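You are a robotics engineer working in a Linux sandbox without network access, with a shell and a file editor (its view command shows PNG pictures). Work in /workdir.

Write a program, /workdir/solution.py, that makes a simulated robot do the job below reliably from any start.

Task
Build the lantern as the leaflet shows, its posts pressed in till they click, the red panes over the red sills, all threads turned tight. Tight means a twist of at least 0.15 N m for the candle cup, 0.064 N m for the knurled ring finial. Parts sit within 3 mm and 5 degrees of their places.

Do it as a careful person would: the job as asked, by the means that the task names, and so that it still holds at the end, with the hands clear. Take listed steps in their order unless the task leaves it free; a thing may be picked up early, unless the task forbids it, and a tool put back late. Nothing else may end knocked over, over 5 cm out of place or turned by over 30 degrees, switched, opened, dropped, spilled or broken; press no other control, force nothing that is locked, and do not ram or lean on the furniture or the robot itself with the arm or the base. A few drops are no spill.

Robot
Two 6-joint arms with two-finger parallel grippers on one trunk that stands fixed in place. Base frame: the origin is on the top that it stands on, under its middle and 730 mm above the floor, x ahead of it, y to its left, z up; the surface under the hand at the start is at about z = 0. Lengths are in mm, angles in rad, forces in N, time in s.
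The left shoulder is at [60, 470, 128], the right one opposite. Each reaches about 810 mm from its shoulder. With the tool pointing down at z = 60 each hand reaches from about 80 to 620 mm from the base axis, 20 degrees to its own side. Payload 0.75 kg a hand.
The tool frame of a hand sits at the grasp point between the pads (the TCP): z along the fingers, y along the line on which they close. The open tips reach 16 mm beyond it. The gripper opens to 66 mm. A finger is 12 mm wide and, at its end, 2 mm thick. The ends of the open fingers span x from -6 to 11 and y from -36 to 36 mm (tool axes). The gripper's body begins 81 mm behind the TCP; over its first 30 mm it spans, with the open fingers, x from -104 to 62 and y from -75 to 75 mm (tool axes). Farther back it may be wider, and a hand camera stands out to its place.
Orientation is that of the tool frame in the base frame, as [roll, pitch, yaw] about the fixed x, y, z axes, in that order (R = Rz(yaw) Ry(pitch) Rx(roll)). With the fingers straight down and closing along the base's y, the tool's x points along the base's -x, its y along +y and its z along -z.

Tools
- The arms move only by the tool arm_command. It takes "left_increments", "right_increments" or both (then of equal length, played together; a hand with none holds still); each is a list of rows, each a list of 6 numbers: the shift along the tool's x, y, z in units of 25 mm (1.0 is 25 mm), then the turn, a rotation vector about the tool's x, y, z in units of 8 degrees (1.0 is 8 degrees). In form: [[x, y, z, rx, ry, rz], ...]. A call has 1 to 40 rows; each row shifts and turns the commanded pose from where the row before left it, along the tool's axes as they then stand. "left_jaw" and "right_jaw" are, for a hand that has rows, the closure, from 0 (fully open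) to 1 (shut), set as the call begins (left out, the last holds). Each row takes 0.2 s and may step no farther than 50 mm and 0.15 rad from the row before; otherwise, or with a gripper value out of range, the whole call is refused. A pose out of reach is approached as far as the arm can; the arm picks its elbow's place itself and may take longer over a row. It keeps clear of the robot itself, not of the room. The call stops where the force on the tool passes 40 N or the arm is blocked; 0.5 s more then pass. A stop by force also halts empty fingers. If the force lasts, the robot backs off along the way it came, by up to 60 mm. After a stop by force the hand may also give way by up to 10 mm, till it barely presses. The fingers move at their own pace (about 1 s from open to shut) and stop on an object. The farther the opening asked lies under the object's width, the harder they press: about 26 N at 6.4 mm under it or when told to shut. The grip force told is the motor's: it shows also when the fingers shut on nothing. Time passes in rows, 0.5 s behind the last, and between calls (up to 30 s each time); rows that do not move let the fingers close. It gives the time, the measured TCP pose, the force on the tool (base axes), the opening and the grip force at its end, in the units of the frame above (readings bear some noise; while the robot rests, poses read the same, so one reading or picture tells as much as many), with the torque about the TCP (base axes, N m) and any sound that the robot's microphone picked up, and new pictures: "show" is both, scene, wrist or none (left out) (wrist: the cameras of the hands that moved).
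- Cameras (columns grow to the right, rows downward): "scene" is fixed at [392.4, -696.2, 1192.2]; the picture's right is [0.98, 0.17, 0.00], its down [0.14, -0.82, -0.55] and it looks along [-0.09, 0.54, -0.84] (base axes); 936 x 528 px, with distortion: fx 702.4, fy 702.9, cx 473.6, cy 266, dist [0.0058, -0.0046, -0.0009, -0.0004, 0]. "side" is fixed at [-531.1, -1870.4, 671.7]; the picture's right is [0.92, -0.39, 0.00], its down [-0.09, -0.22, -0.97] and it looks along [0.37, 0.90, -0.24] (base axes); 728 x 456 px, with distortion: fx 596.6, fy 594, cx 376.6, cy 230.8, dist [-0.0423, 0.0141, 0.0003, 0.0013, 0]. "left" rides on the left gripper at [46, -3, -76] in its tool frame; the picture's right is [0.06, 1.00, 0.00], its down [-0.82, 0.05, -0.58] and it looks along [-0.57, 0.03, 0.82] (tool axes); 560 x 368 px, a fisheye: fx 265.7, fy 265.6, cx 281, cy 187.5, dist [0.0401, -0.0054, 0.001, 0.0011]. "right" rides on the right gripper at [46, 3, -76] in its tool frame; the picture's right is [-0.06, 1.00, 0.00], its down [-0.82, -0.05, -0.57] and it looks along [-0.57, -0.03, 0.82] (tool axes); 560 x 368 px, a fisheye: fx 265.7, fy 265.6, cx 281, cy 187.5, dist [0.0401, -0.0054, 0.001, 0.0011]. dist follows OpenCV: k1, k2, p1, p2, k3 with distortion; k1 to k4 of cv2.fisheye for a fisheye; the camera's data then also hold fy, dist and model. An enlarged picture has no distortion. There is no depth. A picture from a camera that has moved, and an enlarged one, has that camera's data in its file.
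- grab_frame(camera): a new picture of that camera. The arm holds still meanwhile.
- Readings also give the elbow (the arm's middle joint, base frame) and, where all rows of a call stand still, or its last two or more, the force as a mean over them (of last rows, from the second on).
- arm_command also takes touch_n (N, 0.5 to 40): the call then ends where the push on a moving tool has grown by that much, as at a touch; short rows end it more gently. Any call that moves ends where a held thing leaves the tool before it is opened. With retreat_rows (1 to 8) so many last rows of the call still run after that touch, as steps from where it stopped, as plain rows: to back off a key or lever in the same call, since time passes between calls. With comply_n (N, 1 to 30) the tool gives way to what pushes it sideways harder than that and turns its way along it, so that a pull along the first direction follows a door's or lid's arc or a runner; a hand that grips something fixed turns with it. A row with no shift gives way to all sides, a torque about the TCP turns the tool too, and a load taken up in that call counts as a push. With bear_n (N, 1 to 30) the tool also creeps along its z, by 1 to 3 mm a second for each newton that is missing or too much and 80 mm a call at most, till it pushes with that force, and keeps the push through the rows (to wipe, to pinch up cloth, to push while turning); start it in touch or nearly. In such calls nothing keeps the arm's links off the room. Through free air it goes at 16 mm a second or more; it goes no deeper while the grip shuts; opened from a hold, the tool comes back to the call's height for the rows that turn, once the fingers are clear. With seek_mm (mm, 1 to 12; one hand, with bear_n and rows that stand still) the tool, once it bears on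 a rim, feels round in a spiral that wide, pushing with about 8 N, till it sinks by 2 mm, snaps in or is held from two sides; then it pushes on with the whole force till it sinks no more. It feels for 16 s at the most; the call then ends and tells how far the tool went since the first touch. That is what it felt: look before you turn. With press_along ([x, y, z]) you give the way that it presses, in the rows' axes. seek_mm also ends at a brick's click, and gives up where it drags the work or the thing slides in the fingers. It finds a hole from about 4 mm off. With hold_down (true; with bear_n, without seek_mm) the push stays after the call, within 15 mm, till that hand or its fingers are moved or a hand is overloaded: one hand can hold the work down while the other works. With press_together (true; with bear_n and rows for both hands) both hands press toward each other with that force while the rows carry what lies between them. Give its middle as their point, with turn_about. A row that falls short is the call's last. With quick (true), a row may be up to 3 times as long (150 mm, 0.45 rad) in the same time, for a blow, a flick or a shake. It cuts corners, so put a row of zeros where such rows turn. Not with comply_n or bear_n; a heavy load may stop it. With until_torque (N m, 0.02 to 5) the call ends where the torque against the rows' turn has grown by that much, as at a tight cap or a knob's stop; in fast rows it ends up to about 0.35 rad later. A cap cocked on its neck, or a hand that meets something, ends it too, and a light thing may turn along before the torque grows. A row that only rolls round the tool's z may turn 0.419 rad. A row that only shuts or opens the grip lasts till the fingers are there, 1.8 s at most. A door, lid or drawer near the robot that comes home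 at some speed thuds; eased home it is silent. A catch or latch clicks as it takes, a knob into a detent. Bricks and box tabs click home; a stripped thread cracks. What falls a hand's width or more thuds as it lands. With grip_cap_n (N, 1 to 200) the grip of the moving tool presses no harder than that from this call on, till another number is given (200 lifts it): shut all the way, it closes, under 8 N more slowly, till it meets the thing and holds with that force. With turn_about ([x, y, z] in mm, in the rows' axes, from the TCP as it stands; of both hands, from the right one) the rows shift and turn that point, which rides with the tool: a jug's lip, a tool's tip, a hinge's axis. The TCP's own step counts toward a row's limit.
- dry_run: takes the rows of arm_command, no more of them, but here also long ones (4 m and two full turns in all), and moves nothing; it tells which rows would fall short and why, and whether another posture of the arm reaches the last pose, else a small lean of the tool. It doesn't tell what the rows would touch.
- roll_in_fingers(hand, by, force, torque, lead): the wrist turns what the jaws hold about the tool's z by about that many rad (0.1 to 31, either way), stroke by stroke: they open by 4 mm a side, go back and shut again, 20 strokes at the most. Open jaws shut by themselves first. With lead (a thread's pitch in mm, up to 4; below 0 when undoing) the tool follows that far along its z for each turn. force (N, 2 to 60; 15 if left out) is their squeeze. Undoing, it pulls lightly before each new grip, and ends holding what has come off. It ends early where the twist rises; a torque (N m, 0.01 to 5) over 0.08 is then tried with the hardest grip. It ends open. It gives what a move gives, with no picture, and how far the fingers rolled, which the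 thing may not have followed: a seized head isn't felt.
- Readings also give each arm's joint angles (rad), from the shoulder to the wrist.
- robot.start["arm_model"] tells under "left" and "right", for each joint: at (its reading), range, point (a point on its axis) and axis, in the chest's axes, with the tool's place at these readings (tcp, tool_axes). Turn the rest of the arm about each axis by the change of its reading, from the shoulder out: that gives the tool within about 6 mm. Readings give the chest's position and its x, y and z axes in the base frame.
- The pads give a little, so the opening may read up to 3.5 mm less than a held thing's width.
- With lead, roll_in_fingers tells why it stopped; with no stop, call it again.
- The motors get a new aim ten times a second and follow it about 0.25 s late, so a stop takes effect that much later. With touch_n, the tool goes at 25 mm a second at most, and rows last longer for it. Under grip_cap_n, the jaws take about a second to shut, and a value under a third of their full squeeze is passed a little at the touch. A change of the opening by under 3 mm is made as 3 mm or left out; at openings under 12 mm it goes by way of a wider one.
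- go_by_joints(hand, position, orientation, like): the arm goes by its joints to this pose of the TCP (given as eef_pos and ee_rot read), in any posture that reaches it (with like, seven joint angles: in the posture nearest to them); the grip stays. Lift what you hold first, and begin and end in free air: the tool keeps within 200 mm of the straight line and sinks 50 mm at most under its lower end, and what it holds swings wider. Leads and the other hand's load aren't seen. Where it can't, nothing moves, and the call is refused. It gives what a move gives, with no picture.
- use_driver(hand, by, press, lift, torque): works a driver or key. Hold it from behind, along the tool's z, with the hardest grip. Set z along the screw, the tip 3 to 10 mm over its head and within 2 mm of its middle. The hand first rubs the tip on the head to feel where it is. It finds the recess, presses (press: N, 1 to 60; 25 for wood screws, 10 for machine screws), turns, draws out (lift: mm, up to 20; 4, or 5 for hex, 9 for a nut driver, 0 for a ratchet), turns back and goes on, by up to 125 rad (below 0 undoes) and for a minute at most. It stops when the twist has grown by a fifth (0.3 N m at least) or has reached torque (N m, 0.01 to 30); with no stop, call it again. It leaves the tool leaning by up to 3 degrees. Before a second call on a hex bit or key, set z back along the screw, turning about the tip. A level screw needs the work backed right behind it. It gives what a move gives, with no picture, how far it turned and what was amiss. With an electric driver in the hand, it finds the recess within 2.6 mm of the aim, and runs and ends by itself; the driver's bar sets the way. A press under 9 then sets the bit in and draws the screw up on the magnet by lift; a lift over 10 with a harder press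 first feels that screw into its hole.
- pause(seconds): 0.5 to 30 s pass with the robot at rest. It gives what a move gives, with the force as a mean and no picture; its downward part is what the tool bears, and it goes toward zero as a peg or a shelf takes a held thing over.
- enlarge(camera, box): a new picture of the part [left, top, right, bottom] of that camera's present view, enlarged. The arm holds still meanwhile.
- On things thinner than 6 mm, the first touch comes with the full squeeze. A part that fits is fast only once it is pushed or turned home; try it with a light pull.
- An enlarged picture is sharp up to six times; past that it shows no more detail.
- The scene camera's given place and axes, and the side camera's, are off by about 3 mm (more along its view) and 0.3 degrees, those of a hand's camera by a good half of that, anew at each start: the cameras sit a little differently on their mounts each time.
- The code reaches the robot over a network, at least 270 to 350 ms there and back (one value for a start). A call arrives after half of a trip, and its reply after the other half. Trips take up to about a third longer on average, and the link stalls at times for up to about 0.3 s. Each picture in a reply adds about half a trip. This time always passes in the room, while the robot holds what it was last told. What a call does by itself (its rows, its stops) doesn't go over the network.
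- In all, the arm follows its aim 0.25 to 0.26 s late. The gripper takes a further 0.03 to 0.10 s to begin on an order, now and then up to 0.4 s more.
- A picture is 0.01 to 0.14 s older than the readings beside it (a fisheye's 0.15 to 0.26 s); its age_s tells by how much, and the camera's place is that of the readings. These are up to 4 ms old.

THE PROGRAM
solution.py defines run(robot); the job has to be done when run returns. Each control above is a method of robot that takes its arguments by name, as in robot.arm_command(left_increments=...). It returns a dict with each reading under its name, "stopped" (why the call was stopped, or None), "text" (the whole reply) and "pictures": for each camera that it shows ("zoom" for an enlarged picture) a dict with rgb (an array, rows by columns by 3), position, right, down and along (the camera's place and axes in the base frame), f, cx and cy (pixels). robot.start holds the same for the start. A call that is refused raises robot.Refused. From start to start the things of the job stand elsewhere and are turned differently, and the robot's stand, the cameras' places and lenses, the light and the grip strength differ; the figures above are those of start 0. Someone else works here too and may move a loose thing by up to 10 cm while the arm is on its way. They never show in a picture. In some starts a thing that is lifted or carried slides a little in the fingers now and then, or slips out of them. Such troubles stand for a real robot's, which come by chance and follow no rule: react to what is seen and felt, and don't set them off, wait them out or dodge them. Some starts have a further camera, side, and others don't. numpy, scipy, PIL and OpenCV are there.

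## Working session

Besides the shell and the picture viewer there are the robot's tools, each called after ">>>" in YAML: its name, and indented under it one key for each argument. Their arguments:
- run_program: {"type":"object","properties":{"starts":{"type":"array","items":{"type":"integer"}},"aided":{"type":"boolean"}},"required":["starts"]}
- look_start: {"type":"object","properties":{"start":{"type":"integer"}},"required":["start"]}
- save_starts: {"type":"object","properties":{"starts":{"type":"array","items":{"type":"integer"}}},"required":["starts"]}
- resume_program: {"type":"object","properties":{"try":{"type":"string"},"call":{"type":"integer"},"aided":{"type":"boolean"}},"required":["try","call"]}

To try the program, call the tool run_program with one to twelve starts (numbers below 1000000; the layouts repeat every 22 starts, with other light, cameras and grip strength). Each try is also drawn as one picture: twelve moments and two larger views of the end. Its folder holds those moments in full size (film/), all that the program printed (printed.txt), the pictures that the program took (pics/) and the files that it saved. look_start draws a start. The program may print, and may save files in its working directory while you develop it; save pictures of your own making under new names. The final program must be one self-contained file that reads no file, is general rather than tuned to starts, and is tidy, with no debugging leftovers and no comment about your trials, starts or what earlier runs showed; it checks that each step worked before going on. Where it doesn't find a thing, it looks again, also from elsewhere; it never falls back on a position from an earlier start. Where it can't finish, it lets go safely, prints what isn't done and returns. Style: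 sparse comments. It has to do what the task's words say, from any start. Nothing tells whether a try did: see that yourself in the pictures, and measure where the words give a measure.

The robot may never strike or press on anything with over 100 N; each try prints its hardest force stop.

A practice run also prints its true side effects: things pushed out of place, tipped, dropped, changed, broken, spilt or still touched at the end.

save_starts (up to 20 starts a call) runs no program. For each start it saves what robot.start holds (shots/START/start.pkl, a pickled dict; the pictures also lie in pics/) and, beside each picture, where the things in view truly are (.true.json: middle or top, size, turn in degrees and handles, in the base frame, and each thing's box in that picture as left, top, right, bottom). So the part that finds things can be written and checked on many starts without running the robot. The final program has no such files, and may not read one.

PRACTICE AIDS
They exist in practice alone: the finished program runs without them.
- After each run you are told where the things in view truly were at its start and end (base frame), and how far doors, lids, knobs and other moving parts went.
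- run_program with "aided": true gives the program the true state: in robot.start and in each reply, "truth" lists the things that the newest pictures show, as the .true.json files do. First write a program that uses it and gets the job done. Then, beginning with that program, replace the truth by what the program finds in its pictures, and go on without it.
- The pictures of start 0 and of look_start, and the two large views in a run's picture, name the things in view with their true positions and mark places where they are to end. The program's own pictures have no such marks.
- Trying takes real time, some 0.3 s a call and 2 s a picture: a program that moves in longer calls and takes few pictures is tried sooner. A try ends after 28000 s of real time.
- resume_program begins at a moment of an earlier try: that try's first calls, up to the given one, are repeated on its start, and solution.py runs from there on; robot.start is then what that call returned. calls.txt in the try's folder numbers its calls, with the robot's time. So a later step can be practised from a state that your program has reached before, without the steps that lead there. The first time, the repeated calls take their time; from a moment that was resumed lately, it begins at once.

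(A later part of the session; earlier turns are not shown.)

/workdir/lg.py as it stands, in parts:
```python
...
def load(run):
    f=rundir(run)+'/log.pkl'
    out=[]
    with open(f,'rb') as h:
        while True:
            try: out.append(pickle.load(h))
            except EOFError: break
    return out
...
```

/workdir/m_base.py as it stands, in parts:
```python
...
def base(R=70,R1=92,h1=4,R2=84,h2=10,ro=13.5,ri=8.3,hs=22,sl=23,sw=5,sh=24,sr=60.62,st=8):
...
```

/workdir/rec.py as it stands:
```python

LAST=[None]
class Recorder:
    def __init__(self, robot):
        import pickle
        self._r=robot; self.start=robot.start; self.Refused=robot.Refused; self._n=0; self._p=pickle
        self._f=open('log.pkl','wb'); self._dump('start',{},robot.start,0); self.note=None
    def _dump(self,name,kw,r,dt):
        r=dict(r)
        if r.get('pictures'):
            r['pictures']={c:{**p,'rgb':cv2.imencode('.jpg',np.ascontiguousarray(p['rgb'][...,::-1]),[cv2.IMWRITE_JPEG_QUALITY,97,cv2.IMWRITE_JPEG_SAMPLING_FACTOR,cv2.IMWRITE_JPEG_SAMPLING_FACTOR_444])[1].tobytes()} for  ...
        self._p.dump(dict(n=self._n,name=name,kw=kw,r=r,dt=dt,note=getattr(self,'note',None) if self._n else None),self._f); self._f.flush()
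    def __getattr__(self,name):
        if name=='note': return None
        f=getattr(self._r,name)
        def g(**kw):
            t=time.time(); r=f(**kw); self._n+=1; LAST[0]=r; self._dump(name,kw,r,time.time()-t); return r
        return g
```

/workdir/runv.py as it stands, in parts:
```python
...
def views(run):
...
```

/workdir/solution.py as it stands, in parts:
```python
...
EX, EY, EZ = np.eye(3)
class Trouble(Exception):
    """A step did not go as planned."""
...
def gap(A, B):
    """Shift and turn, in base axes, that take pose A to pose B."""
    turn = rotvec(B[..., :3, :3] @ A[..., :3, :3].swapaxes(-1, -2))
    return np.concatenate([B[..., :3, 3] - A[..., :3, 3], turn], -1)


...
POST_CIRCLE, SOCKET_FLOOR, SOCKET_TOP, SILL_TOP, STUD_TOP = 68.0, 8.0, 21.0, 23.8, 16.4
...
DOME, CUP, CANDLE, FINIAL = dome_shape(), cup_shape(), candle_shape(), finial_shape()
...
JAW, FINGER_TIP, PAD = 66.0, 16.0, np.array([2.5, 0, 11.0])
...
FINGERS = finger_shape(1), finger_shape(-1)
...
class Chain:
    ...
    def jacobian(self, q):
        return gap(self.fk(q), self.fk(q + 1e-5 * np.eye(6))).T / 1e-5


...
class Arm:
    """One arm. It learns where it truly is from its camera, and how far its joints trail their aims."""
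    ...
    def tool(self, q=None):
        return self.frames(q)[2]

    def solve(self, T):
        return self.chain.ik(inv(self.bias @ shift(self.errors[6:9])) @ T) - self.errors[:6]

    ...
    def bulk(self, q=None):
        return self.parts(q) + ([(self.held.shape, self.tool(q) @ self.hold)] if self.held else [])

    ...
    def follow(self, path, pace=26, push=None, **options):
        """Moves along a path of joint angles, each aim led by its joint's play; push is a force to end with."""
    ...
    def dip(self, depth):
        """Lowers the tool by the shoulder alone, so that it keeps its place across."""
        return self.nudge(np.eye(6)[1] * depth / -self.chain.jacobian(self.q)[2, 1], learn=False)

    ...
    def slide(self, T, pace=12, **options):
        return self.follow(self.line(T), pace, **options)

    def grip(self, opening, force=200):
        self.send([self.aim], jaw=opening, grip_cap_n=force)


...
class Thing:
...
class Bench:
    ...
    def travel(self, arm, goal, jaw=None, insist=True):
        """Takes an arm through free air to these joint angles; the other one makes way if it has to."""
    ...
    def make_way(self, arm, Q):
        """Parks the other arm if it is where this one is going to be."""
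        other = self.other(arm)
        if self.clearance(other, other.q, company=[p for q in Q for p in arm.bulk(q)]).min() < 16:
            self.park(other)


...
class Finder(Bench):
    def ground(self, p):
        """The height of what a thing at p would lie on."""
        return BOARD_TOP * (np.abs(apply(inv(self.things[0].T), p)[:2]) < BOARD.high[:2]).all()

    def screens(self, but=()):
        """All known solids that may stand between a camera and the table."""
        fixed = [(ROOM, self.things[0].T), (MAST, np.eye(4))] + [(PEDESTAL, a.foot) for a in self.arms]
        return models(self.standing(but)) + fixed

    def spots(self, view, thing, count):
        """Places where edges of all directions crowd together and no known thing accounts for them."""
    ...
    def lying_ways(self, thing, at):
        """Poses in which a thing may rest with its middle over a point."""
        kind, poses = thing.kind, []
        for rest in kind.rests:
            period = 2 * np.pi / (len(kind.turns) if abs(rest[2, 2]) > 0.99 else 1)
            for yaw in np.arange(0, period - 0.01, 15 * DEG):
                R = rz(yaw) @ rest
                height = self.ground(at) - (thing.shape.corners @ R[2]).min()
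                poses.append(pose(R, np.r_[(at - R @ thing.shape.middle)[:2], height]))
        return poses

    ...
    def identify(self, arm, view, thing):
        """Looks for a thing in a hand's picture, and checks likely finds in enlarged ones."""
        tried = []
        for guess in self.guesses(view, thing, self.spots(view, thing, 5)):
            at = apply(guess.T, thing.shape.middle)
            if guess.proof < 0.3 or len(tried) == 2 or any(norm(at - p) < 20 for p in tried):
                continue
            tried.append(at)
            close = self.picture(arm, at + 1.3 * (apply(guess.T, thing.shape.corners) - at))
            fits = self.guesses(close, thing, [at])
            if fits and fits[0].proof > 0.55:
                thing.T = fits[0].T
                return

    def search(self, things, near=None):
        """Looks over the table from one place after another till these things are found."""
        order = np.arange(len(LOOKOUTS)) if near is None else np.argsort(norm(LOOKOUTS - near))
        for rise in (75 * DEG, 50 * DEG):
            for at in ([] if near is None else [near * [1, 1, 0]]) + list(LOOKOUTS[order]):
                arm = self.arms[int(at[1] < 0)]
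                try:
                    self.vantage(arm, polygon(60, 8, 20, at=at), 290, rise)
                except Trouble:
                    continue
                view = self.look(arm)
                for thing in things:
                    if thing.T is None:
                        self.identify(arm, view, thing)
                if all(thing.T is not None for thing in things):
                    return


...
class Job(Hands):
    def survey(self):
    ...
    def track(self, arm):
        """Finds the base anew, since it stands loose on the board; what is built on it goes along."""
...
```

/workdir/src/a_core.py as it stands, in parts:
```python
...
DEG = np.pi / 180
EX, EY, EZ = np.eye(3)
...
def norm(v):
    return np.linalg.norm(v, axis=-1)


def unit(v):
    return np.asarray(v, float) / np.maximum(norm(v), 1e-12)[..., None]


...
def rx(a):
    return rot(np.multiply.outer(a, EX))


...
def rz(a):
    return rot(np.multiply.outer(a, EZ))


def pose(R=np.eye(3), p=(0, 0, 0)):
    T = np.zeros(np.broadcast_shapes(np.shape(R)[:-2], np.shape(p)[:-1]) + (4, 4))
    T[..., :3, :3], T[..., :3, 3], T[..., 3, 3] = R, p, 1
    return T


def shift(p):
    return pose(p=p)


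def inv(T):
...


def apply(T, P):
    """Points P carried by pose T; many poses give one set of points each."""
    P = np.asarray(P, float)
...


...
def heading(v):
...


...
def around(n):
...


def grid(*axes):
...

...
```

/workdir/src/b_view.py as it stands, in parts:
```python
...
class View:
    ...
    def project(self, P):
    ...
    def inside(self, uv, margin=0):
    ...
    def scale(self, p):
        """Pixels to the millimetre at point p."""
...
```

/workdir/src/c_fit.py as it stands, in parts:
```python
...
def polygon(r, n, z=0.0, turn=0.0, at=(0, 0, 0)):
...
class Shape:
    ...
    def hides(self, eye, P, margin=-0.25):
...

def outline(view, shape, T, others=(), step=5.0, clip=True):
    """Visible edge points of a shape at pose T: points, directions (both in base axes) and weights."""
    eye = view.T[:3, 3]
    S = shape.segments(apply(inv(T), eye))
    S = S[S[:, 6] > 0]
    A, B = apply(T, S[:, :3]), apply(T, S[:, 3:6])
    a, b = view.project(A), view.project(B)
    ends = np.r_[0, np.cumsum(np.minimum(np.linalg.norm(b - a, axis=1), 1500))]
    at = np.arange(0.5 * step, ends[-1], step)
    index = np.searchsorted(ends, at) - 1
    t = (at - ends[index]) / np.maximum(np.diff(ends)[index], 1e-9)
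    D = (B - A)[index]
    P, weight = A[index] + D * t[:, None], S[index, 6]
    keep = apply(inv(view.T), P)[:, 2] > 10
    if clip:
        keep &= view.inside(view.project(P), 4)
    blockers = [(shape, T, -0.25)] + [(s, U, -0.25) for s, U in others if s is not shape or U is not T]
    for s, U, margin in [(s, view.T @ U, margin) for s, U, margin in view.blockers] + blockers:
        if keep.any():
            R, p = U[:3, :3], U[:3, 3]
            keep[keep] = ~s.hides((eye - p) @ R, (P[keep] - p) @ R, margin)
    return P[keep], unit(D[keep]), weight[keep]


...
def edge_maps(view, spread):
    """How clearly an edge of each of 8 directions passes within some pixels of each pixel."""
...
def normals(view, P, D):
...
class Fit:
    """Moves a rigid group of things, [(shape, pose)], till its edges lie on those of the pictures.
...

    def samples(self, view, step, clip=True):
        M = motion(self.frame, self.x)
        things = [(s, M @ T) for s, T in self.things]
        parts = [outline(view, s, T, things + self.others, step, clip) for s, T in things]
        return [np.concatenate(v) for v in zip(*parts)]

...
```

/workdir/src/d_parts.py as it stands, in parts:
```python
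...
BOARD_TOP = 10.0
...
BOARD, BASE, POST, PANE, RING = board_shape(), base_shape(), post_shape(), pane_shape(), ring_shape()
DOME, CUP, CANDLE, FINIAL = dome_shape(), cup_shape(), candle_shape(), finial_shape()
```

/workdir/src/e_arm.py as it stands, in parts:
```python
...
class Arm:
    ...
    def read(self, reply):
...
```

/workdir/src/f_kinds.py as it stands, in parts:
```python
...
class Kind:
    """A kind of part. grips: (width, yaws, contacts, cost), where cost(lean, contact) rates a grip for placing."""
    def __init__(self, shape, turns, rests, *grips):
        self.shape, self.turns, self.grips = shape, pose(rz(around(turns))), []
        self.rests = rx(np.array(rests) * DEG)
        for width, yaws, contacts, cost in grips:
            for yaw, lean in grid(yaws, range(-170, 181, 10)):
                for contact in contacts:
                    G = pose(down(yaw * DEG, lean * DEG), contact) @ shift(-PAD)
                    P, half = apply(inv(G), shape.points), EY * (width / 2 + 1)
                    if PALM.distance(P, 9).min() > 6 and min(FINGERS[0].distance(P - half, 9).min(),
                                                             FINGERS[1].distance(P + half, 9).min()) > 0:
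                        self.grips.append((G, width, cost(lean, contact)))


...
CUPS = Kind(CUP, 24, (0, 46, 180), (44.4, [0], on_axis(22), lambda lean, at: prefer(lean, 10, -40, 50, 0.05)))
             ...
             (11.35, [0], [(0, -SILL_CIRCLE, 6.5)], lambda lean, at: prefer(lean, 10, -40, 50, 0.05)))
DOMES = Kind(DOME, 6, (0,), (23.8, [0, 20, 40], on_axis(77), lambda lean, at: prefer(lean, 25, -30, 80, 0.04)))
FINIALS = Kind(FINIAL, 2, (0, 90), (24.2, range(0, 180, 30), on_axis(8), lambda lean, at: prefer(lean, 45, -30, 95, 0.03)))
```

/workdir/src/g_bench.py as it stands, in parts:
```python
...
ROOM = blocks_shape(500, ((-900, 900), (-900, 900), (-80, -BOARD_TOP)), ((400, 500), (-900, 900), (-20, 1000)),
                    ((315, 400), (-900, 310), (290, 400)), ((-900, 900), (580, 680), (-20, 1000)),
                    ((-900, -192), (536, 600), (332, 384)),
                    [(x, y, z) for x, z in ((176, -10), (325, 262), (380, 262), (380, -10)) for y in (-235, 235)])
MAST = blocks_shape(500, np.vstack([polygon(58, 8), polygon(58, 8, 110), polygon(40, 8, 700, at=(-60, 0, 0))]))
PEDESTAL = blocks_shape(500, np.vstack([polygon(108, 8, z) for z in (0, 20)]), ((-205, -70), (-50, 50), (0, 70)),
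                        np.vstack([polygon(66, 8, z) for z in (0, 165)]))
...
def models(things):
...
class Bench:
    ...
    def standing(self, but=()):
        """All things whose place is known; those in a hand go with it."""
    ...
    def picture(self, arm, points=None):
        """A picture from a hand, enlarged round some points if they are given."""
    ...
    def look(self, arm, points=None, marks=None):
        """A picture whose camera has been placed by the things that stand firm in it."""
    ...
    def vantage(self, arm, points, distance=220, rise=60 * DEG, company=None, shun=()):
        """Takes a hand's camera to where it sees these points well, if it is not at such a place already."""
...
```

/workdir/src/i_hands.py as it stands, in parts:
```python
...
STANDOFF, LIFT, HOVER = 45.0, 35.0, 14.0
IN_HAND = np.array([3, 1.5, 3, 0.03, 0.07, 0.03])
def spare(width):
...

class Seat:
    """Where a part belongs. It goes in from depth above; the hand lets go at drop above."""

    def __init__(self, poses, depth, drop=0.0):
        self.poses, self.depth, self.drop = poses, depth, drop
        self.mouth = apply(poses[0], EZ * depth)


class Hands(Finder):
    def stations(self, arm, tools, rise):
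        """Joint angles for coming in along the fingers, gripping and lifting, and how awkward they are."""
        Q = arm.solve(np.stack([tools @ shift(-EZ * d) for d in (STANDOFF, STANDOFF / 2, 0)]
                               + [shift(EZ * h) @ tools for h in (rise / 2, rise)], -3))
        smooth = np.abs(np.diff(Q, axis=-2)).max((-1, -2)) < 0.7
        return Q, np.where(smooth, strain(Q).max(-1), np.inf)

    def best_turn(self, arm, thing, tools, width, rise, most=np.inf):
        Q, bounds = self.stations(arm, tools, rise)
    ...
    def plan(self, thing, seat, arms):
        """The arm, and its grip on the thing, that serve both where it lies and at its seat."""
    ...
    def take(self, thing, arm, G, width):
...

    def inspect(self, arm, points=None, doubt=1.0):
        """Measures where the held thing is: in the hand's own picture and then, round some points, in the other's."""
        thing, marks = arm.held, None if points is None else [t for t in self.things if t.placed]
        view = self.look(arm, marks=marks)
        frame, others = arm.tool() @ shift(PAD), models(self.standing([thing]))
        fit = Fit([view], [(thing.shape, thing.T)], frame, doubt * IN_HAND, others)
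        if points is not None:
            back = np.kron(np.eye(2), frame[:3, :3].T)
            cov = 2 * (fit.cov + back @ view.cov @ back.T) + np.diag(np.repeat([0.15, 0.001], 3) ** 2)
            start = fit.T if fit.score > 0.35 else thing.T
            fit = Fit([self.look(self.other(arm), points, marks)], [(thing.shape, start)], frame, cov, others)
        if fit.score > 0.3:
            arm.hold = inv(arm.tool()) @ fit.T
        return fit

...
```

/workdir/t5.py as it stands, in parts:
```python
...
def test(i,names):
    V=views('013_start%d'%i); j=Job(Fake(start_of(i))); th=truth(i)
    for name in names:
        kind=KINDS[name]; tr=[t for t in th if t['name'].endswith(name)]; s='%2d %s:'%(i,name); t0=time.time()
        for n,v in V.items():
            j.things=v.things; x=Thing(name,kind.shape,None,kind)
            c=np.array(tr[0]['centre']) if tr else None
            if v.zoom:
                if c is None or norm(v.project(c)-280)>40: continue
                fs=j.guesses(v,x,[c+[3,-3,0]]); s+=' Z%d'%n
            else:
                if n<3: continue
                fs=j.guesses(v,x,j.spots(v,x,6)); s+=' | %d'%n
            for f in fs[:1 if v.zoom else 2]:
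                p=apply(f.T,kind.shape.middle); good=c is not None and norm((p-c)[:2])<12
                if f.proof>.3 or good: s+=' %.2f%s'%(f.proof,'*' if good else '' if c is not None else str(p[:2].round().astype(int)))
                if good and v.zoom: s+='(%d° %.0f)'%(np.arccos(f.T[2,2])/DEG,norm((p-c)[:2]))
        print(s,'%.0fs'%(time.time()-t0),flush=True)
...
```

View /workdir/v/a.png

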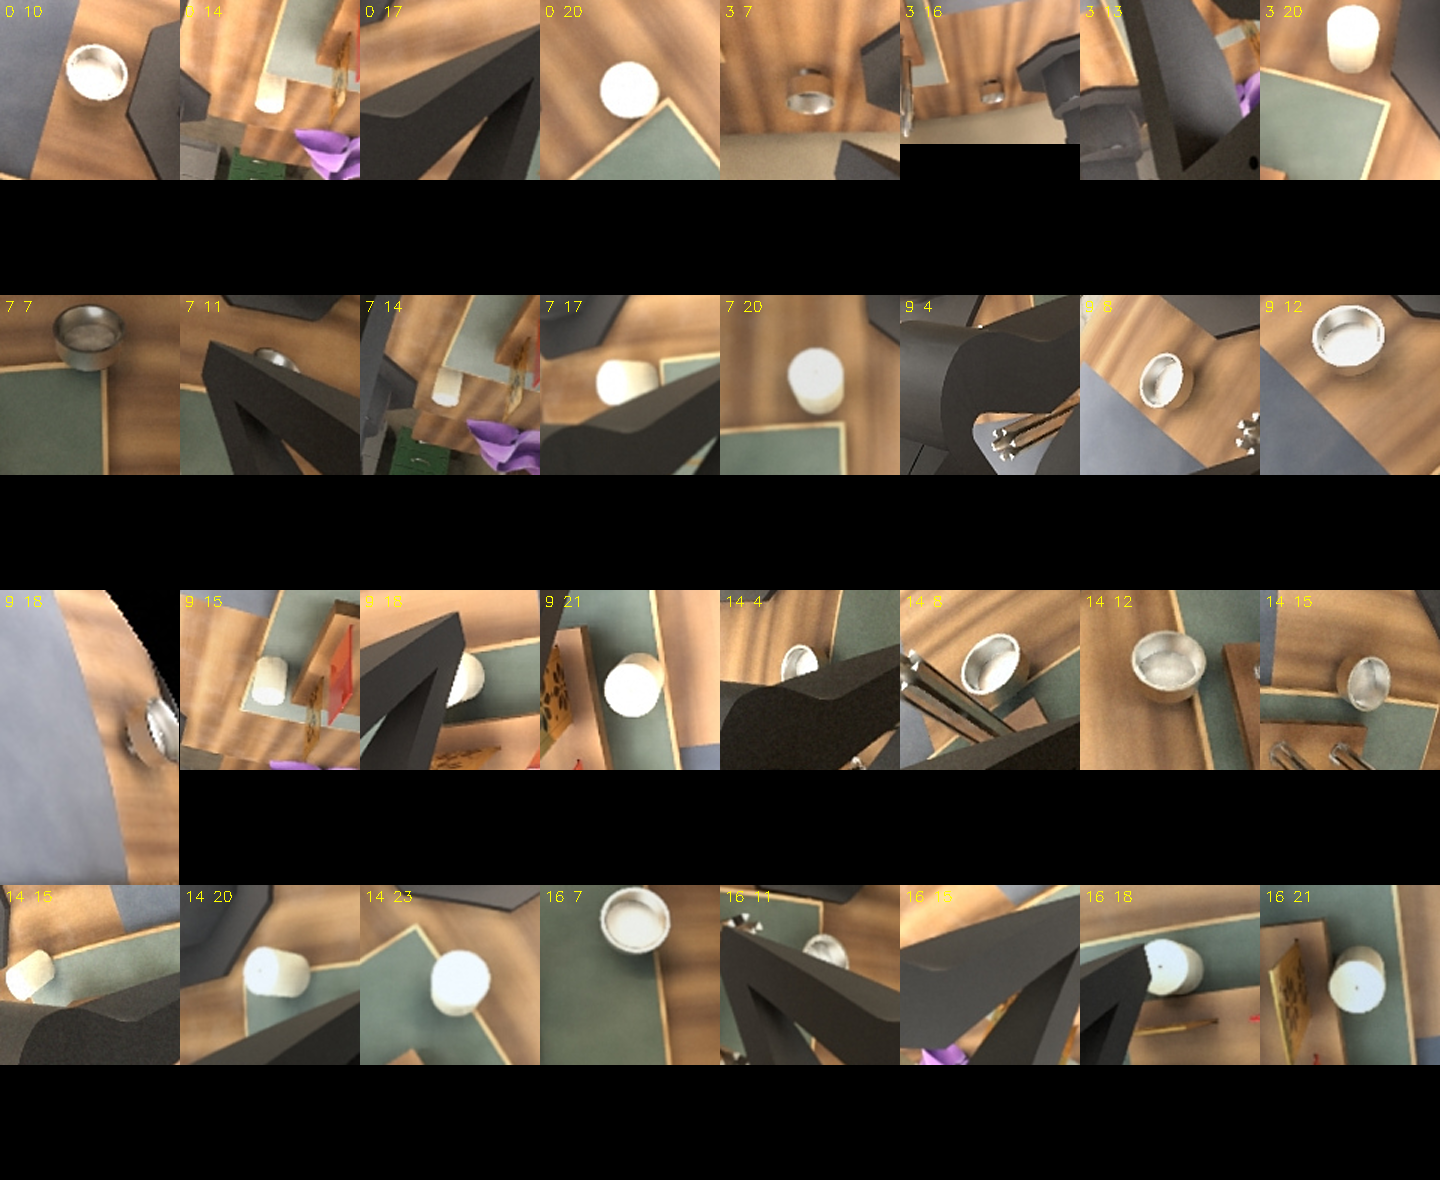

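```bash
cd /workdir && export OMP_NUM_THREADS=1 OPENBLAS_NUM_THREADS=1 && cat > src/h_find.py <<'E'


# ---------------------------------------------------------------- finding loose parts

CELL = 90.0
CELLS = grid(np.arange(30, 650, CELL), np.arange(-585, 650, CELL), [18])
LOOKOUTS = np.array([(440, 420, 0), (250, 440, 0), (170, 290, 0), (200, 70, 0), (170, -120, 0), (190, -350, 0),
                     (420, -330, 0), (400, -60, 0), (400, 140, 0), (420, 560, 0), (300, -520, 0), (60, 100, 0)], float)


def slide_scores(view, shape, T, slides, spread):
    """How well a shape's outline fits, in its poorer directions above all, at each of many shifts."""
    size = norm(shape.high - shape.low) * view.scale(T[:3, 3])
    P, D, weight = outline(view, shape, T, (), max(3, size / 16), bare=True)
    uv, _, normal = normals(view, P, D)
    slant = heading(normal)
    slopes = np.array([view.project(P + e) - view.project(P - e) for e in (EX, EY)], np.float32) / 2
    u, v = np.moveaxis((uv + 0.5).astype(np.float32) + np.tensordot(slides[:, :2].astype(np.float32), slopes, 1), -1, 0)
    u, v = np.clip(u, 0, view.size[0] - 1).astype(int), np.clip(v, 0, view.size[1] - 1).astype(int)
    met = edge_maps(view, spread)[np.round(slant * 8 / np.pi).astype(int) % 8, v, u]
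    sectors = weight[:, None] * np.cos(slant[:, None] - around(4) / 2) ** 8
    return np.sqrt(np.maximum(met @ (sectors / (sectors.sum(0) + 1)), 0)).mean(1) ** 2


class Finder(Bench):
    def ground(self, p):
        """The height of what a thing at p would lie on."""
        return BOARD_TOP * (np.abs(apply(inv(self.things[0].T), p)[..., :2]) < BOARD.high[:2]).all(-1)

    def screens(self, but=()):
        """All known solids that may stand between a camera and the table."""
        fixed = [(ROOM, self.things[0].T), (MAST, np.eye(4))] + [(PEDESTAL, a.foot) for a in self.arms]
        return models(self.standing(but)) + fixed

    def in_sight(self, view, P, but=()):
        eye = view.T[:3, 3]
        seen = view.inside(view.project(P), 6) & (unit(P - eye) @ view.T[:3, 2] > 0.4) & (norm(P - eye) < 560)
        for shape, T in self.screens(but) + [(s, view.T @ U) for s, U, _ in view.blockers]:
            if seen.any():
                seen[seen] = ~shape.hides(apply(inv(T), eye), apply(inv(T), P[seen]), 0)
        return seen

    def lying_ways(self, thing, at, ground):
        """Poses in which a thing may rest with its middle over a point."""
        return [pose(R, np.r_[(at - R @ thing.shape.middle)[:2], ground - (thing.shape.corners @ R[2]).min()])
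                for R in thing.kind.rests]

    def guesses(self, view, thing, places=CELLS, width=CELL):
        """Fits of a thing in a picture, within squares round some places; the best first."""
        shape, found = thing.shape, []
        size = norm(shape.high - shape.low)
        for at in places:
            step = max(size / 40, 2.2 / view.scale(at))
            slides = grid(*[np.arange(-width / 2, width / 2, step)] * 2, [0])
            slides = slides[self.in_sight(view, at + slides, [thing])]
            spread = next((s for s in (2.5, 4, 6) if step * view.scale(at) < s), 10)
            for ground in np.unique(self.ground(at + slides)):
                some = slides[self.ground(at + slides) == ground]
                for T in self.lying_ways(thing, at, ground):
                    scores = slide_scores(view, shape, T, some, spread)
                    found.append((scores.max(), shift(some[scores.argmax()]) @ T))
        fits, others = [], self.screens([thing])
        for _, T in sorted(found, key=lambda f: -f[0])[:60]:
            frame = shift(apply(T, shape.middle))
            if len(fits) < 12 and sum(norm(f.frame[:3, 3] - frame[:3, 3]) < size / 2 for f in fits) < 4:
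                fits.append(Fit([view], [(shape, T)], frame, (3, 3, 3, 0.1, 0.1, 0.12), others))
        return sorted((f for f in fits if f.count > 15), key=lambda f: -f.proof)

    def closer(self, arm, thing, T):
        """The best fit of a thing near pose T in an enlarged picture."""
        at = apply(T, thing.shape.middle)
        view = self.picture(arm, at + 1.3 * (apply(T, thing.shape.corners) - at))
        return next(iter(self.guesses(view, thing, [at], 30)), None)

    def identify(self, arm, view, thing):
        """Looks for a thing in a hand's picture, and checks likely finds in enlarged ones."""
        tried = []
        for guess in self.guesses(view, thing):
            at = apply(guess.T, thing.shape.middle)
            if guess.proof > 0.33 and len(tried) < 2 and all(norm(at - p) > 20 for p in tried):
                tried.append(at)
                fit = self.closer(arm, thing, guess.T)
                if fit and fit.proof > 0.52:
                    thing.T = fit.T
                    return

    def search(self, things, near=None):
        """Looks over the table from one place after another till these things are found."""
        order = np.arange(len(LOOKOUTS)) if near is None else np.argsort(norm(LOOKOUTS - near))
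        for rise in (75 * DEG, 50 * DEG):
            for at in ([] if near is None else [near * [1, 1, 0]]) + list(LOOKOUTS[order]):
                arm = self.arms[int(at[1] < 0)]
                try:
                    self.vantage(arm, polygon(60, 8, 20, at=at), 290, rise)
                except Trouble:
                    continue
                view = self.look(arm)
                for thing in things:
                    if thing.T is None:
                        self.identify(arm, view, thing)
                if all(thing.T is not None for thing in things):
                    return
E
python - <<'E'
s=open('src/c_fit.py').read()
s=s.replace("def outline(view, shape, T, others=(), step=5.0, clip=True):","def outline(view, shape, T, others=(), step=5.0, bare=False):")
s=s.replace("""    keep = apply(inv(view.T), P)[:, 2] > 10
    if clip:
        keep &= view.inside(view.project(P), 4)
    blockers = [(shape, T, -0.25)] + [(s, U, -0.25) for s, U in others if s is not shape or U is not T]
    for s, U, margin in [(s, view.T @ U, margin) for s, U, margin in view.blockers] + blockers:
""","""    keep = apply(inv(view.T), P)[:, 2] > 10
    blockers = [(shape, T, -0.25)] + [(s, U, -0.25) for s, U in others if s is not shape or U is not T]
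    if not bare:
        keep &= view.inside(view.project(P), 4)
        blockers += [(s, view.T @ U, margin) for s, U, margin in view.blockers]
    for s, U, margin in blockers:
""")
s=s.replace("def samples(self, view, step, clip=True):","def samples(self, view, step):").replace("things + self.others, step, clip)","things + self.others, step)")
open('src/c_fit.py','w').write(s)
s=open('src/f_kinds.py').read()
s=s.replace("""        self.rests = rx(np.array(rests) * DEG)
""","""        self.rests = [rz(yaw * DEG) @ rx(tilt * DEG) for tilt in rests
                      for yaw in range(0, 360 if tilt % 180 else 360 // turns, 15)]
""")
s=s.replace("FINIALS = Kind(FINIAL, 2, (0, 90),","FINIALS = Kind(FINIAL, 2, (0, 102),")
open('src/f_kinds.py','w').write(s)
s=open('t5.py').read()
s=s.replace("j.guesses(v,x,[c+[3,-3,0]])","j.guesses(v,x,[c+[3,-3,0]],30)").replace("j.guesses(v,x,j.spots(v,x,6))","j.guesses(v,x)")
s=s.replace("""            for f in fs[:1 if v.zoom else 2]:
""","""            seen=[]
            for f in fs:
                p=apply(f.T,kind.shape.middle)
                if any(norm(p-q)<20 for q in seen) or len(seen)>=(1 if v.zoom else 2): continue
                seen.append(p)
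""")
open('t5.py','w').write(s)
E
python t5.py dome,cup,candle,finial 0 1 3 > o1.txt & python t5.py dome,cup,candle,finial 7 9 14 > o2.txt; wait; cat o1.txt o2.txt | sort -k2,2 -s
```

```text
 0 candle: | 4 0.44 0.36 | 7 | 10 0.33 0.33 | 14 0.44* 0.41 Z15 0.71*(178° 2) | 17 Z18 | 20 0.55* 0.32 Z21 0.77*(179° 1) 14s
 1 candle: | 4 0.37 0.35 | 8 0.41 0.39 | 12 | 15 0.36 | 20 0.31 Z21 0.54*(87° 10) | 23 0.67* 0.42 Z24 0.64*(93° 10) 12s
 3 candle: | 4 0.37 0.35 | 7 | 11 0.31 | 13 0.42 0.32 Z14 | 16 | 20 0.56* Z21 0.80*(0° 2) 11s
 7 candle: | 4 0.41 0.35 | 7 0.36 0.30 | 11 0.37 0.35 | 14 Z15 | 17 0.36 0.36 Z18 0.63*(178° 3) | 20 0.65* 0.36 Z21 0.76*(0° 5) 15s
 9 candle: | 4 0.47 0.38 | 8 0.41 0.32 | 12 0.34 0.31 | 15 0.54* 0.31 Z16 0.78*(1° 2) | 18 0.32 0.31 Z19 0.22*(93° 9) | 21 0.67* 0.32 Z22 0.77*(0° 4) 12s
14 candle: | 4 0.40 0.38 | 8 0.47 0.40 | 12 | 15 0.33* 0.32 | 20 0.52* Z21 0.74*(0° 9) | 23 0.63* 0.31 Z24 0.77*(0° 9) 13s
 0 cup: | 4 0.45 0.41 | 7 0.31 | 10 0.59* 0.40 Z12 0.80*(0° 1) | 14 0.43 0.35 | 17 | 20 0.43 0.30 15s
 1 cup: | 4 0.60* 0.33 Z6 0.70*(0° 3) | 8 0.60* 0.34 Z10 0.79*(0° 5) | 12 0.43 0.39 | 15 0.44* | 20 | 23 0.38 0.32 16s
 3 cup: | 4 0.42 0.34 | 7 0.36 0.34 Z9 0.50*(0° 6) | 11 0.39 0.38 | 13 0.39 0.33 | 16 0.30 Z18 | 20 0.42 0.32 14s
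 7 cup: | 4 0.59 0.39 | 7 0.56 0.45* Z9 0.75*(45° 4) | 11 0.39 0.36 Z12 | 14 0.40 0.32 | 17 0.41 0.34 | 20 0.42 16s
 9 cup: | 4 0.47 0.41 | 8 0.69* 0.37 | 12 0.64* 0.32 Z13 0.86*(0° 0) | 15 0.38 0.34 | 18 0.32 | 21 0.46 0.36 14s
14 cup: | 4 0.58* 0.40 Z6 0.72*(0° 7) | 8 0.65 0.44 Z10 0.73*(0° 9) | 12 0.55* 0.51 Z13 0.78*(0° 6) | 15 0.65* | 20 0.41 0.39 | 23 0.45 19s
 0 dome: | 4 0.43 0.43 | 7 0.45 0.32 | 10 0.45 0.37* | 14 0.35 0.30 | 17 | 20 0.31 7s
 1 dome: | 4 0.80* 0.40 Z5 0.92*(0° 7) | 8 0.75* | 12 0.37* | 15 0.33 | 20 | 23 0.34 0.32 7s
 3 dome: | 4 0.45 0.36 Z5 | 7 | 11 0.35 | 13 | 16 0.47 | 20 5s
 7 dome: | 4 0.75* 0.31 Z5 0.77*(0° 4) | 7 0.66* | 11 0.49 | 14 0.34 | 17 | 20 7s
 9 dome: | 4 0.83* 0.43 | 8 0.44 0.31 | 12 0.35 | 15 0.44 0.43 | 18 | 21 6s
14 dome: | 4 0.85* 0.47 Z5 0.95*(0° 8) | 8 0.78* 0.40 | 12 0.31 0.28* | 15 0.41 0.38 | 20 | 23 10s
 0 finial: | 4 0.37[478 325] | 7 | 10 0.46[302 -26] 0.39[413 518] | 14 0.45[305 -23] | 17 0.58[305 -24] | 20 16s
 1 finial: | 4 0.32[520 419] | 8 0.37[493 396] 0.32[253 448] | 12 0.36[516 220] | 15 | 20 0.37[234 -50] | 23 0.43[226 -40] 0.36[370 -64] 17s
 3 finial: | 4 0.43[513 377] | 7 | 11 0.37[565 418] 0.30[421 193] | 13 0.59[179 -93] 0.38[376  54] | 16 0.64[181 -95] | 20 0.61[180 -95] 0.36[183 -74] 16s
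 7 finial: | 4 0.35[555 475] 0.34[466 296] | 7 0.48[177  89] 0.39[181 121] | 11 0.62[177  91] 0.44[492 488] | 14 0.69[177  87] | 17 0.35[178  86] | 20 17s
 9 finial: | 4 0.34[307  96] | 8 0.35[436 322] 0.33[374 150] | 12 0.30[ 95 331] | 15 0.58[218 -11] | 18 | 21 0.39[ 403 -513] 16s
14 finial: | 4 0.30[487 426] | 8 0.39[464 396] 0.34[184 300] | 12 0.41[485 375] 0.36[374 229] | 15 0.33[292  46] | 20 0.59[ 273 -123] | 23 0.52[ 275 -123] 17s
```

```bash
cd /workdir && export OMP_NUM_THREADS=1 OPENBLAS_NUM_THREADS=1 && sed -i 's/DOMES = Kind(DOME, 6, (0,),/DOMES = Kind(DOME, 6, (0, 8),/' src/f_kinds.py && python - <<'E'
s=open('src/i_hands.py').read()
a=s.index('class Seat:'); b=s.index('class Hands')
s=s[:a]+'''class Seat:
    """Where a part belongs on its carrier: it goes in from depth above, and is let go at drop above."""

    def __init__(self, carrier, local, depth, marks, width, drop=0.0):
        self.carrier, self.local, self.depth, self.marks, self.width, self.drop = carrier, local, depth, marks, width, drop

    @property
    def poses(self):
        return self.carrier.T @ self.local

    def mouth(self, widths=1.0):
        """Points round the place where the part goes in."""
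        r = widths * self.width
        return apply(self.poses[0], np.vstack([polygon(r, 6, self.depth + z) for z in (1, 0.5 * r + 10)]))


'''+s[b:]
a=s.index('    def inspect(')
s=s[:a]+'''    def inspect(self, arm, seat=None, doubt=1.0):
        """Measures where the held thing is: in the hand's own picture and, at a seat, in the other's too."""
        thing = arm.held
        view = self.look(arm, marks=seat and seat.marks)
        frame, others = arm.tool() @ shift(PAD), models(self.standing([thing]))
        fit = Fit([view], [(thing.shape, thing.T)], frame, doubt * IN_HAND, others)
        if seat:
            back = np.kron(np.eye(2), frame[:3, :3].T)
            cov = 2 * (fit.cov + back @ view.cov @ back.T) + np.diag(np.repeat([0.15, 0.001], 3) ** 2)
            start = fit.T if fit.score > 0.35 else thing.T
            view = self.look(self.other(arm), seat.mouth(1 + 35 / seat.width), seat.marks)
            fit = Fit([view], [(thing.shape, start)], frame, cov, others)
        if fit.score > 0.3:
            arm.hold = inv(arm.tool()) @ fit.T
        return arm.tool() @ arm.hold

    def bring(self, arm, seat):
        """Takes the held thing over its seat, with the other hand watching; gives the pose chosen for it."""
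        thing, other = arm.held, self.other(arm)
        tools, rise = shift(EZ * seat.drop) @ seat.poses @ inv(arm.hold), seat.depth + HOVER - seat.drop
        turn = self.best_turn(arm, thing, tools, arm.opening, rise)[1]
        if turn is None:
            raise Trouble('the %s cannot be put in as it is held' % thing.name)
        Q = self.stations(arm, tools[turn], rise)[0]
        self.make_way(arm, Q)
        self.travel(arm, Q[-1])
        self.vantage(other, seat.mouth(), 190 + seat.width, 30 * DEG, [p for q in Q[::2] for p in arm.bulk(q)],
                     [apply(arm.tool(), arm.mount[:3, 3])])
        return seat.poses[turn]

    def line_up(self, arm, seat, goal, within):
        """Steers the held thing, by eye, to just over its seat; gives its height over the mouth."""
        mouth = shift(EZ * seat.depth) @ goal
        for attempt in range(6):
            T = self.inspect(arm, seat)
            if len(arm.held.kind.turns) > 6:
                mouth = mouth @ pose(rz(heading((inv(mouth) @ T)[:3, 0])))
            error, J = gap(mouth, T), arm.chain.jacobian(arm.q)[:, 1]
            aside = error[:2] - J[:2] / J[2] * error[2]
            if norm(aside) < within and 1 < error[2] < 8 and norm(error[3:]) < 1.2 * DEG:
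                break
            if error[2] > 10 or error[2] < 0.5:
                arm.slide(shift(EZ * (5 - error[2]) - np.r_[error[:2], 0] * (error[2] > 0.5)) @ arm.tool(), pace=6)
            if attempt < 5:
                arm.settle(mouth @ inv(arm.hold), arm.hold[:3, 3], above=4, within=(0.6 * within, 1.8, 0.7 * DEG))
        return gap(mouth, arm.tool() @ arm.hold)[2]

    def insert(self, arm, seat, enter, within=1.0):
        """Starts the held thing into its seat, some millimetres deep; gives the pose that it is to have."""
        goal = self.bring(arm, seat)
        for attempt in range(5):
            arm.dip(self.line_up(arm, seat, goal, within) + enter + 4)
            if gap(goal, self.inspect(arm, seat))[2] < seat.depth - enter:
                return goal
        raise Trouble('the %s does not go in' % arm.held.name)

    def let_go(self, arm):
        thing = arm.held
        thing.T, arm.held = arm.tool() @ arm.hold, None
        arm.grip(spare(arm.opening))
        arm.slide(arm.tool() @ shift(-EZ * STANDOFF))
'''
open('src/i_hands.py','w').write(s)
E
cat > devtools.py <<'E'

# ======================================================================== DEV
import time, pickle, base64, zlib, sys, traceback, io
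np.set_printoptions(precision=2,suppress=True,linewidth=220)
LOG=open('log.txt','w'); REC=[None]; STATE=None
def log(*a):
    print('[%d]'%(REC[0]._n if REC[0] else -1),*a,file=LOG,flush=True)
def fmt(d): return np.round(np.r_[d[:3],d[3:]/DEG],1)
_look=Bench.look
def look(self,arm,points=None,marks=None):
    T0=arm.tool(); v=_look(self,arm,points,marks)
    log('  look',arm.name,'zoom' if points is not None else '','score %.2f'%v.score,'corr',fmt(gap(T0,arm.tool())),'sd',fmt(np.sqrt(np.diag(v.cov))))
    v.log[1]=v.T; return v
Bench.look=look
NAMES={id(v):k for k,v in list(globals().items()) if isinstance(v,(Shape,Kind))}
NAMES[id(FINGERS[0])]='FINGERS[0]'; NAMES[id(FINGERS[1])]='FINGERS[1]'
FITS=[]; QUIET=[]; VIEWS=[]
_fit=Fit.__init__
def fit_init(self,views,things,*a,**k):
    _fit(self,views,things,*a,**k)
    if len(things)==1 and hasattr(views[0],'n') and not QUIET and sys._getframe(1).f_code.co_name!='look':
        log('    fit',NAMES[id(things[0][0])],'score %.2f/%.2f n %d'%(self.score,self.proof,self.count),'x',fmt(self.x),'sd',fmt(np.sqrt(np.diag(self.cov))))
        FITS.append((views[-1].n,views[-1].T,NAMES[id(things[0][0])],self.T,self.score))
Fit.__init__=fit_init
def trace(cls,*names):
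    for name in names:
        def wrap_(f,name=name):
            def g(self,*a,**k):
                t=time.process_time(); log('>',name,*[getattr(x,'name','') for x in a])
                try: return f(self,*a,**k)
                except Trouble as e: log('! trouble in',name,e); raise
                finally:
                    if time.process_time()-t>8: log('<',name,'cpu %.1f'%(time.process_time()-t))
            return g
        if hasattr(cls,name): setattr(cls,name,wrap_(getattr(cls,name)))
trace(Bench,'travel','vantage'); trace(Hands,'plan','take','bring','let_go','line_up','insert','hand_over','fetch')
_settle=Arm.settle
def settle(self,T,point=PAD,*a,**k):
    n=REC[0]._n; r=_settle(self,T,point,*a,**k)
    log('   settle',r,'calls',REC[0]._n-n,'left',fmt(gap(T@shift(point),self.tool()@shift(point)))); return r
Arm.settle=settle
_read=Arm.read
def read(self,reply):
    _read(self,reply)
    if reply.get('stopped') or reply.get('heard'): log('   !!',self.name,'stopped:',reply.get('stopped'),'heard:',reply.get('heard'))
Arm.read=read
_inspect=Hands.inspect
def inspect(self,arm,seat=None,*a,**k):
    T=_inspect(self,arm,seat,*a,**k)
    if seat:
        e=gap(seat.poses,T); log('  SEEN',arm.held.name,fmt(e[norm(e[:,3:]).argmin()]),'depth %.1f'%seat.depth,'F',np.round(arm.reply[arm.name+'_contact_force']))
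    return T
Hands.inspect=inspect
def short(r): return [l for l in r['text'].split('\n') if not l.startswith(('right','chest','left','clock'))]
_pic=Bench.picture
def picture(self,arm,points=None):
    v=_pic(self,arm,points); v.n=REC[0]._n; v.log=[v.n,v.T,[(NAMES[id(s)],U,m) for s,U,m in v.blockers],[(t.name,NAMES[id(t.shape)],t.T,t.firm,t.placed) for t in self.standing()]]; VIEWS.append(v.log); return v
Bench.picture=picture
_g=Finder.guesses
def guesses(self,view,thing,*a):
    QUIET.append(1); r=_g(self,view,thing,*a); QUIET.pop()
    log('   guesses',thing.name,' '.join('%.2f/%.2f%s'%(f.proof,f.score,np.round(apply(f.T,thing.shape.middle)).astype(int).tolist()) for f in r[:2]))
    if r: FITS.append((view.n,view.T,NAMES[id(thing.shape)],r[0].T,r[0].score))
    return r
Finder.guesses=guesses
CLASSES={c.__name__:c for c in (Job,Arm,Chain,View,Thing,Seat)}
class Saver(pickle.Pickler):
    def persistent_id(self,o):
        if isinstance(o,Recorder): return 'REC[0]'
        if isinstance(o,(Shape,Kind)): return NAMES[id(o)]
        if isinstance(o,type) and o.__name__ in CLASSES: return o.__name__
        if isinstance(o,np.ndarray) and o.dtype==np.uint8 and o.size>9999: return 'None'
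class Loader(pickle.Unpickler):
    def persistent_load(self,name): return eval(name)
def checkpoint(job,label):
    b=io.BytesIO(); Saver(b,2).dump(job); n=REC[0]._n
    open('cp_%d.txt'%n,'w').write(base64.b64encode(zlib.compress(b.getvalue())).decode()); log('CHECKPOINT',label,'cpu %.0f'%time.process_time(),'clock',LAST[0] and LAST[0].get('clock'))
    pickle.dump((VIEWS,FITS),open('fits.pkl','wb'))
def restore(): return Loader(io.BytesIO(zlib.decompress(base64.b64decode(STATE[1])))).load()
def run(robot):
    robot=Recorder(robot); REC[0]=robot
    if STATE: robot._n=STATE[0]
    try: body(robot)
    except Exception: traceback.print_exc(file=LOG); LOG.flush(); print(traceback.format_exc()[-300:])
    pickle.dump((VIEWS,FITS),open('fits.pkl','wb')); log('cpu',time.process_time())
E
cat > mk.sh <<'E'
#!/bin/bash
# mk.sh EXP [RUN CALL]
cat src/*.py rec.py devtools.py $1 > solution.py
if [ -n "$2" ]; then echo "STATE=($3,'$(cat runs/$2/cp_$3.txt)')" >> solution.py; fi
python -c "import ast;ast.parse(open('solution.py').read())"
E
cat > exp10.py <<'E'

def body(robot):
    if STATE: j=restore(); L,R=j.arms; cup=j.things[-1]
    else:
        j=Job(robot); j.survey(); L,R=j.arms
        cup=Thing('cup',CUP,None,CUPS); dome=Thing('dome',DOME,None,DOMES); j.things+=[dome,cup]
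        j.search([dome,cup]); j.track(R)
    seat=Seat(j.base,pose(rz(around(24)),EZ*SOCKET_FLOOR),STUD_TOP-SOCKET_FLOOR,[j.base],24)
    if not STATE:
        CUPS.grips=[(G,w,c+ (50 if G[2,2]>-0.999 else 0)) for G,w,c in CUPS.grips]
        arm,G,w=j.plan(cup,seat,[L]); log('grip',G[:3,3],np.arccos(-G[2,2])/DEG)
        j.take(cup,arm,G,w)
        j.goal=j.bring(L,seat); j.h=j.line_up(L,seat,j.goal,0.7); checkpoint(j,'over stud')
    arm=L; arm.dip(j.h+3); T=j.inspect(arm,seat); B=j.base.T
    G=inv(T)@arm.tool(); C=pose(rz(heading(T[:3,0])),np.r_[j.goal[:2,3],T[2,3]])
    def path(a,b,dz=0): return arm.solve(np.array([shift(EZ*dz)@C@pose(rz(x))@G for x in np.linspace(a,b,int(abs(a-b)/0.1)+2)[1:]]))
    mid=arm.q[5]; lo,hi=mid-1.9,mid+1.9; log('q',arm.q)
    a=0
    for k in range(7):
        for b in np.linspace(a,lo,4)[1:]:
            arm.follow(path(a,b,-2.5),pace=35); a=b
            log('TURN',k,'a %.1f'%a,'lag6 %.0f'%((arm.aim-arm.q)[5]*1e3),'tq',arm.reply['left_torque'],'F',arm.reply['left_contact_force'],'w',arm.opening)
        arm.hold=inv(G); T=j.inspect(arm,seat); cup.T=T; arm.held=None
        arm.grip(56); C[2,3]=T[2,3]
        arm.follow(path(a,hi),pace=40); a=hi
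        j.track(R); log('BASE',fmt(gap(B,j.base.T))); C[:2,3]=j.base.T[:2,3]
        j.look(arm,marks=[j.base]); arm.settle(C@pose(rz(a))@G,within=(1,1.5,1.5*DEG),tries=3)
        arm.grip(0,8); arm.held=cup; arm.hold=inv(arm.tool())@C@pose(rz(a)); checkpoint(j,'stroke')
E
./mk.sh exp10.py
```

```text
(no output)
```

>>> run_program:
  starts: [10]

```text
start 10: the program ran to its end; ended at 260 s after 108 calls; force stops 0; side effects: la cup is still touched; picture: runs/014_start10/film.png
truly, at the start (base frame, mm): red glass pane middle [278.0, -115.0, 60.0], turned -89.0 degrees; brass flower panel middle [281.0, -205.0, 60.0], turned -89.0 degrees; red glass pane middle [353.0, -113.0, 60.0], turned -89.0 degrees; brass flower panel middle [355.0, -203.0, 60.0], turned -89.0 degrees; red glass pane middle [428.0, -111.0, 60.0], turned -89.0 degrees; brass flower panel middle [430.0, -201.0, 60.0], turned -89.0 degrees; pillar candle middle [266.0, -320.0, 33.0], turned 81.0 degrees; crown ring middle [439.0, 267.0, 15.0], turned -89.0 degrees; lantern dome middle [461.0, 520.0, 54.0], turned 7.0 degrees; fluted post middle [246.0, 250.0, 73.0], turned -89.0 degrees; fluted post middle [245.0, 310.0, 73.0], turned -89.0 degrees; fluted post middle [244.0, 370.0, 73.0], turned -89.0 degrees; fluted post middle [311.0, 251.0, 73.0], turned -89.0 degrees; fluted post middle [310.0, 311.0, 73.0], turned -89.0 degrees; fluted post middle [309.0, 371.0, 73.0], turned -89.0 degrees; candle cup middle [228.0, 446.0, 25.0], turned -9.0 degrees
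truly, at the end (base frame, mm): red glass pane middle [278.0, -115.0, 60.0], turned -89.0 degrees; brass flower panel middle [280.0, -205.0, 60.0], turned -89.0 degrees; red glass pane middle [353.0, -113.0, 60.0], turned -89.0 degrees; brass flower panel middle [355.0, -203.0, 60.0], turned -89.0 degrees; red glass pane middle [428.0, -111.0, 60.0], turned -89.0 degrees; brass flower panel middle [430.0, -201.0, 60.0], turned -89.0 degrees; pillar candle middle [266.0, -320.0, 33.0], turned 81.0 degrees; crown ring middle [439.0, 267.0, 15.0], turned -89.0 degrees; lantern dome middle [461.0, 520.0, 54.0], turned 7.0 degrees; fluted post middle [247.0, 250.0, 73.0], turned -89.0 degrees; fluted post middle [245.0, 310.0, 73.0], turned -89.0 degrees; fluted post middle [244.0, 370.0, 73.0], turned -89.0 degrees; fluted post middle [312.0, 251.0, 73.0], turned -89.0 degrees; fluted post middle [310.0, 311.0, 73.0], turned -89.0 degrees; fluted post middle [309.0, 371.0, 73.0], turned -89.0 degrees; candle cup middle [368.0, 87.0, 34.0], turned -55.0 degrees
```

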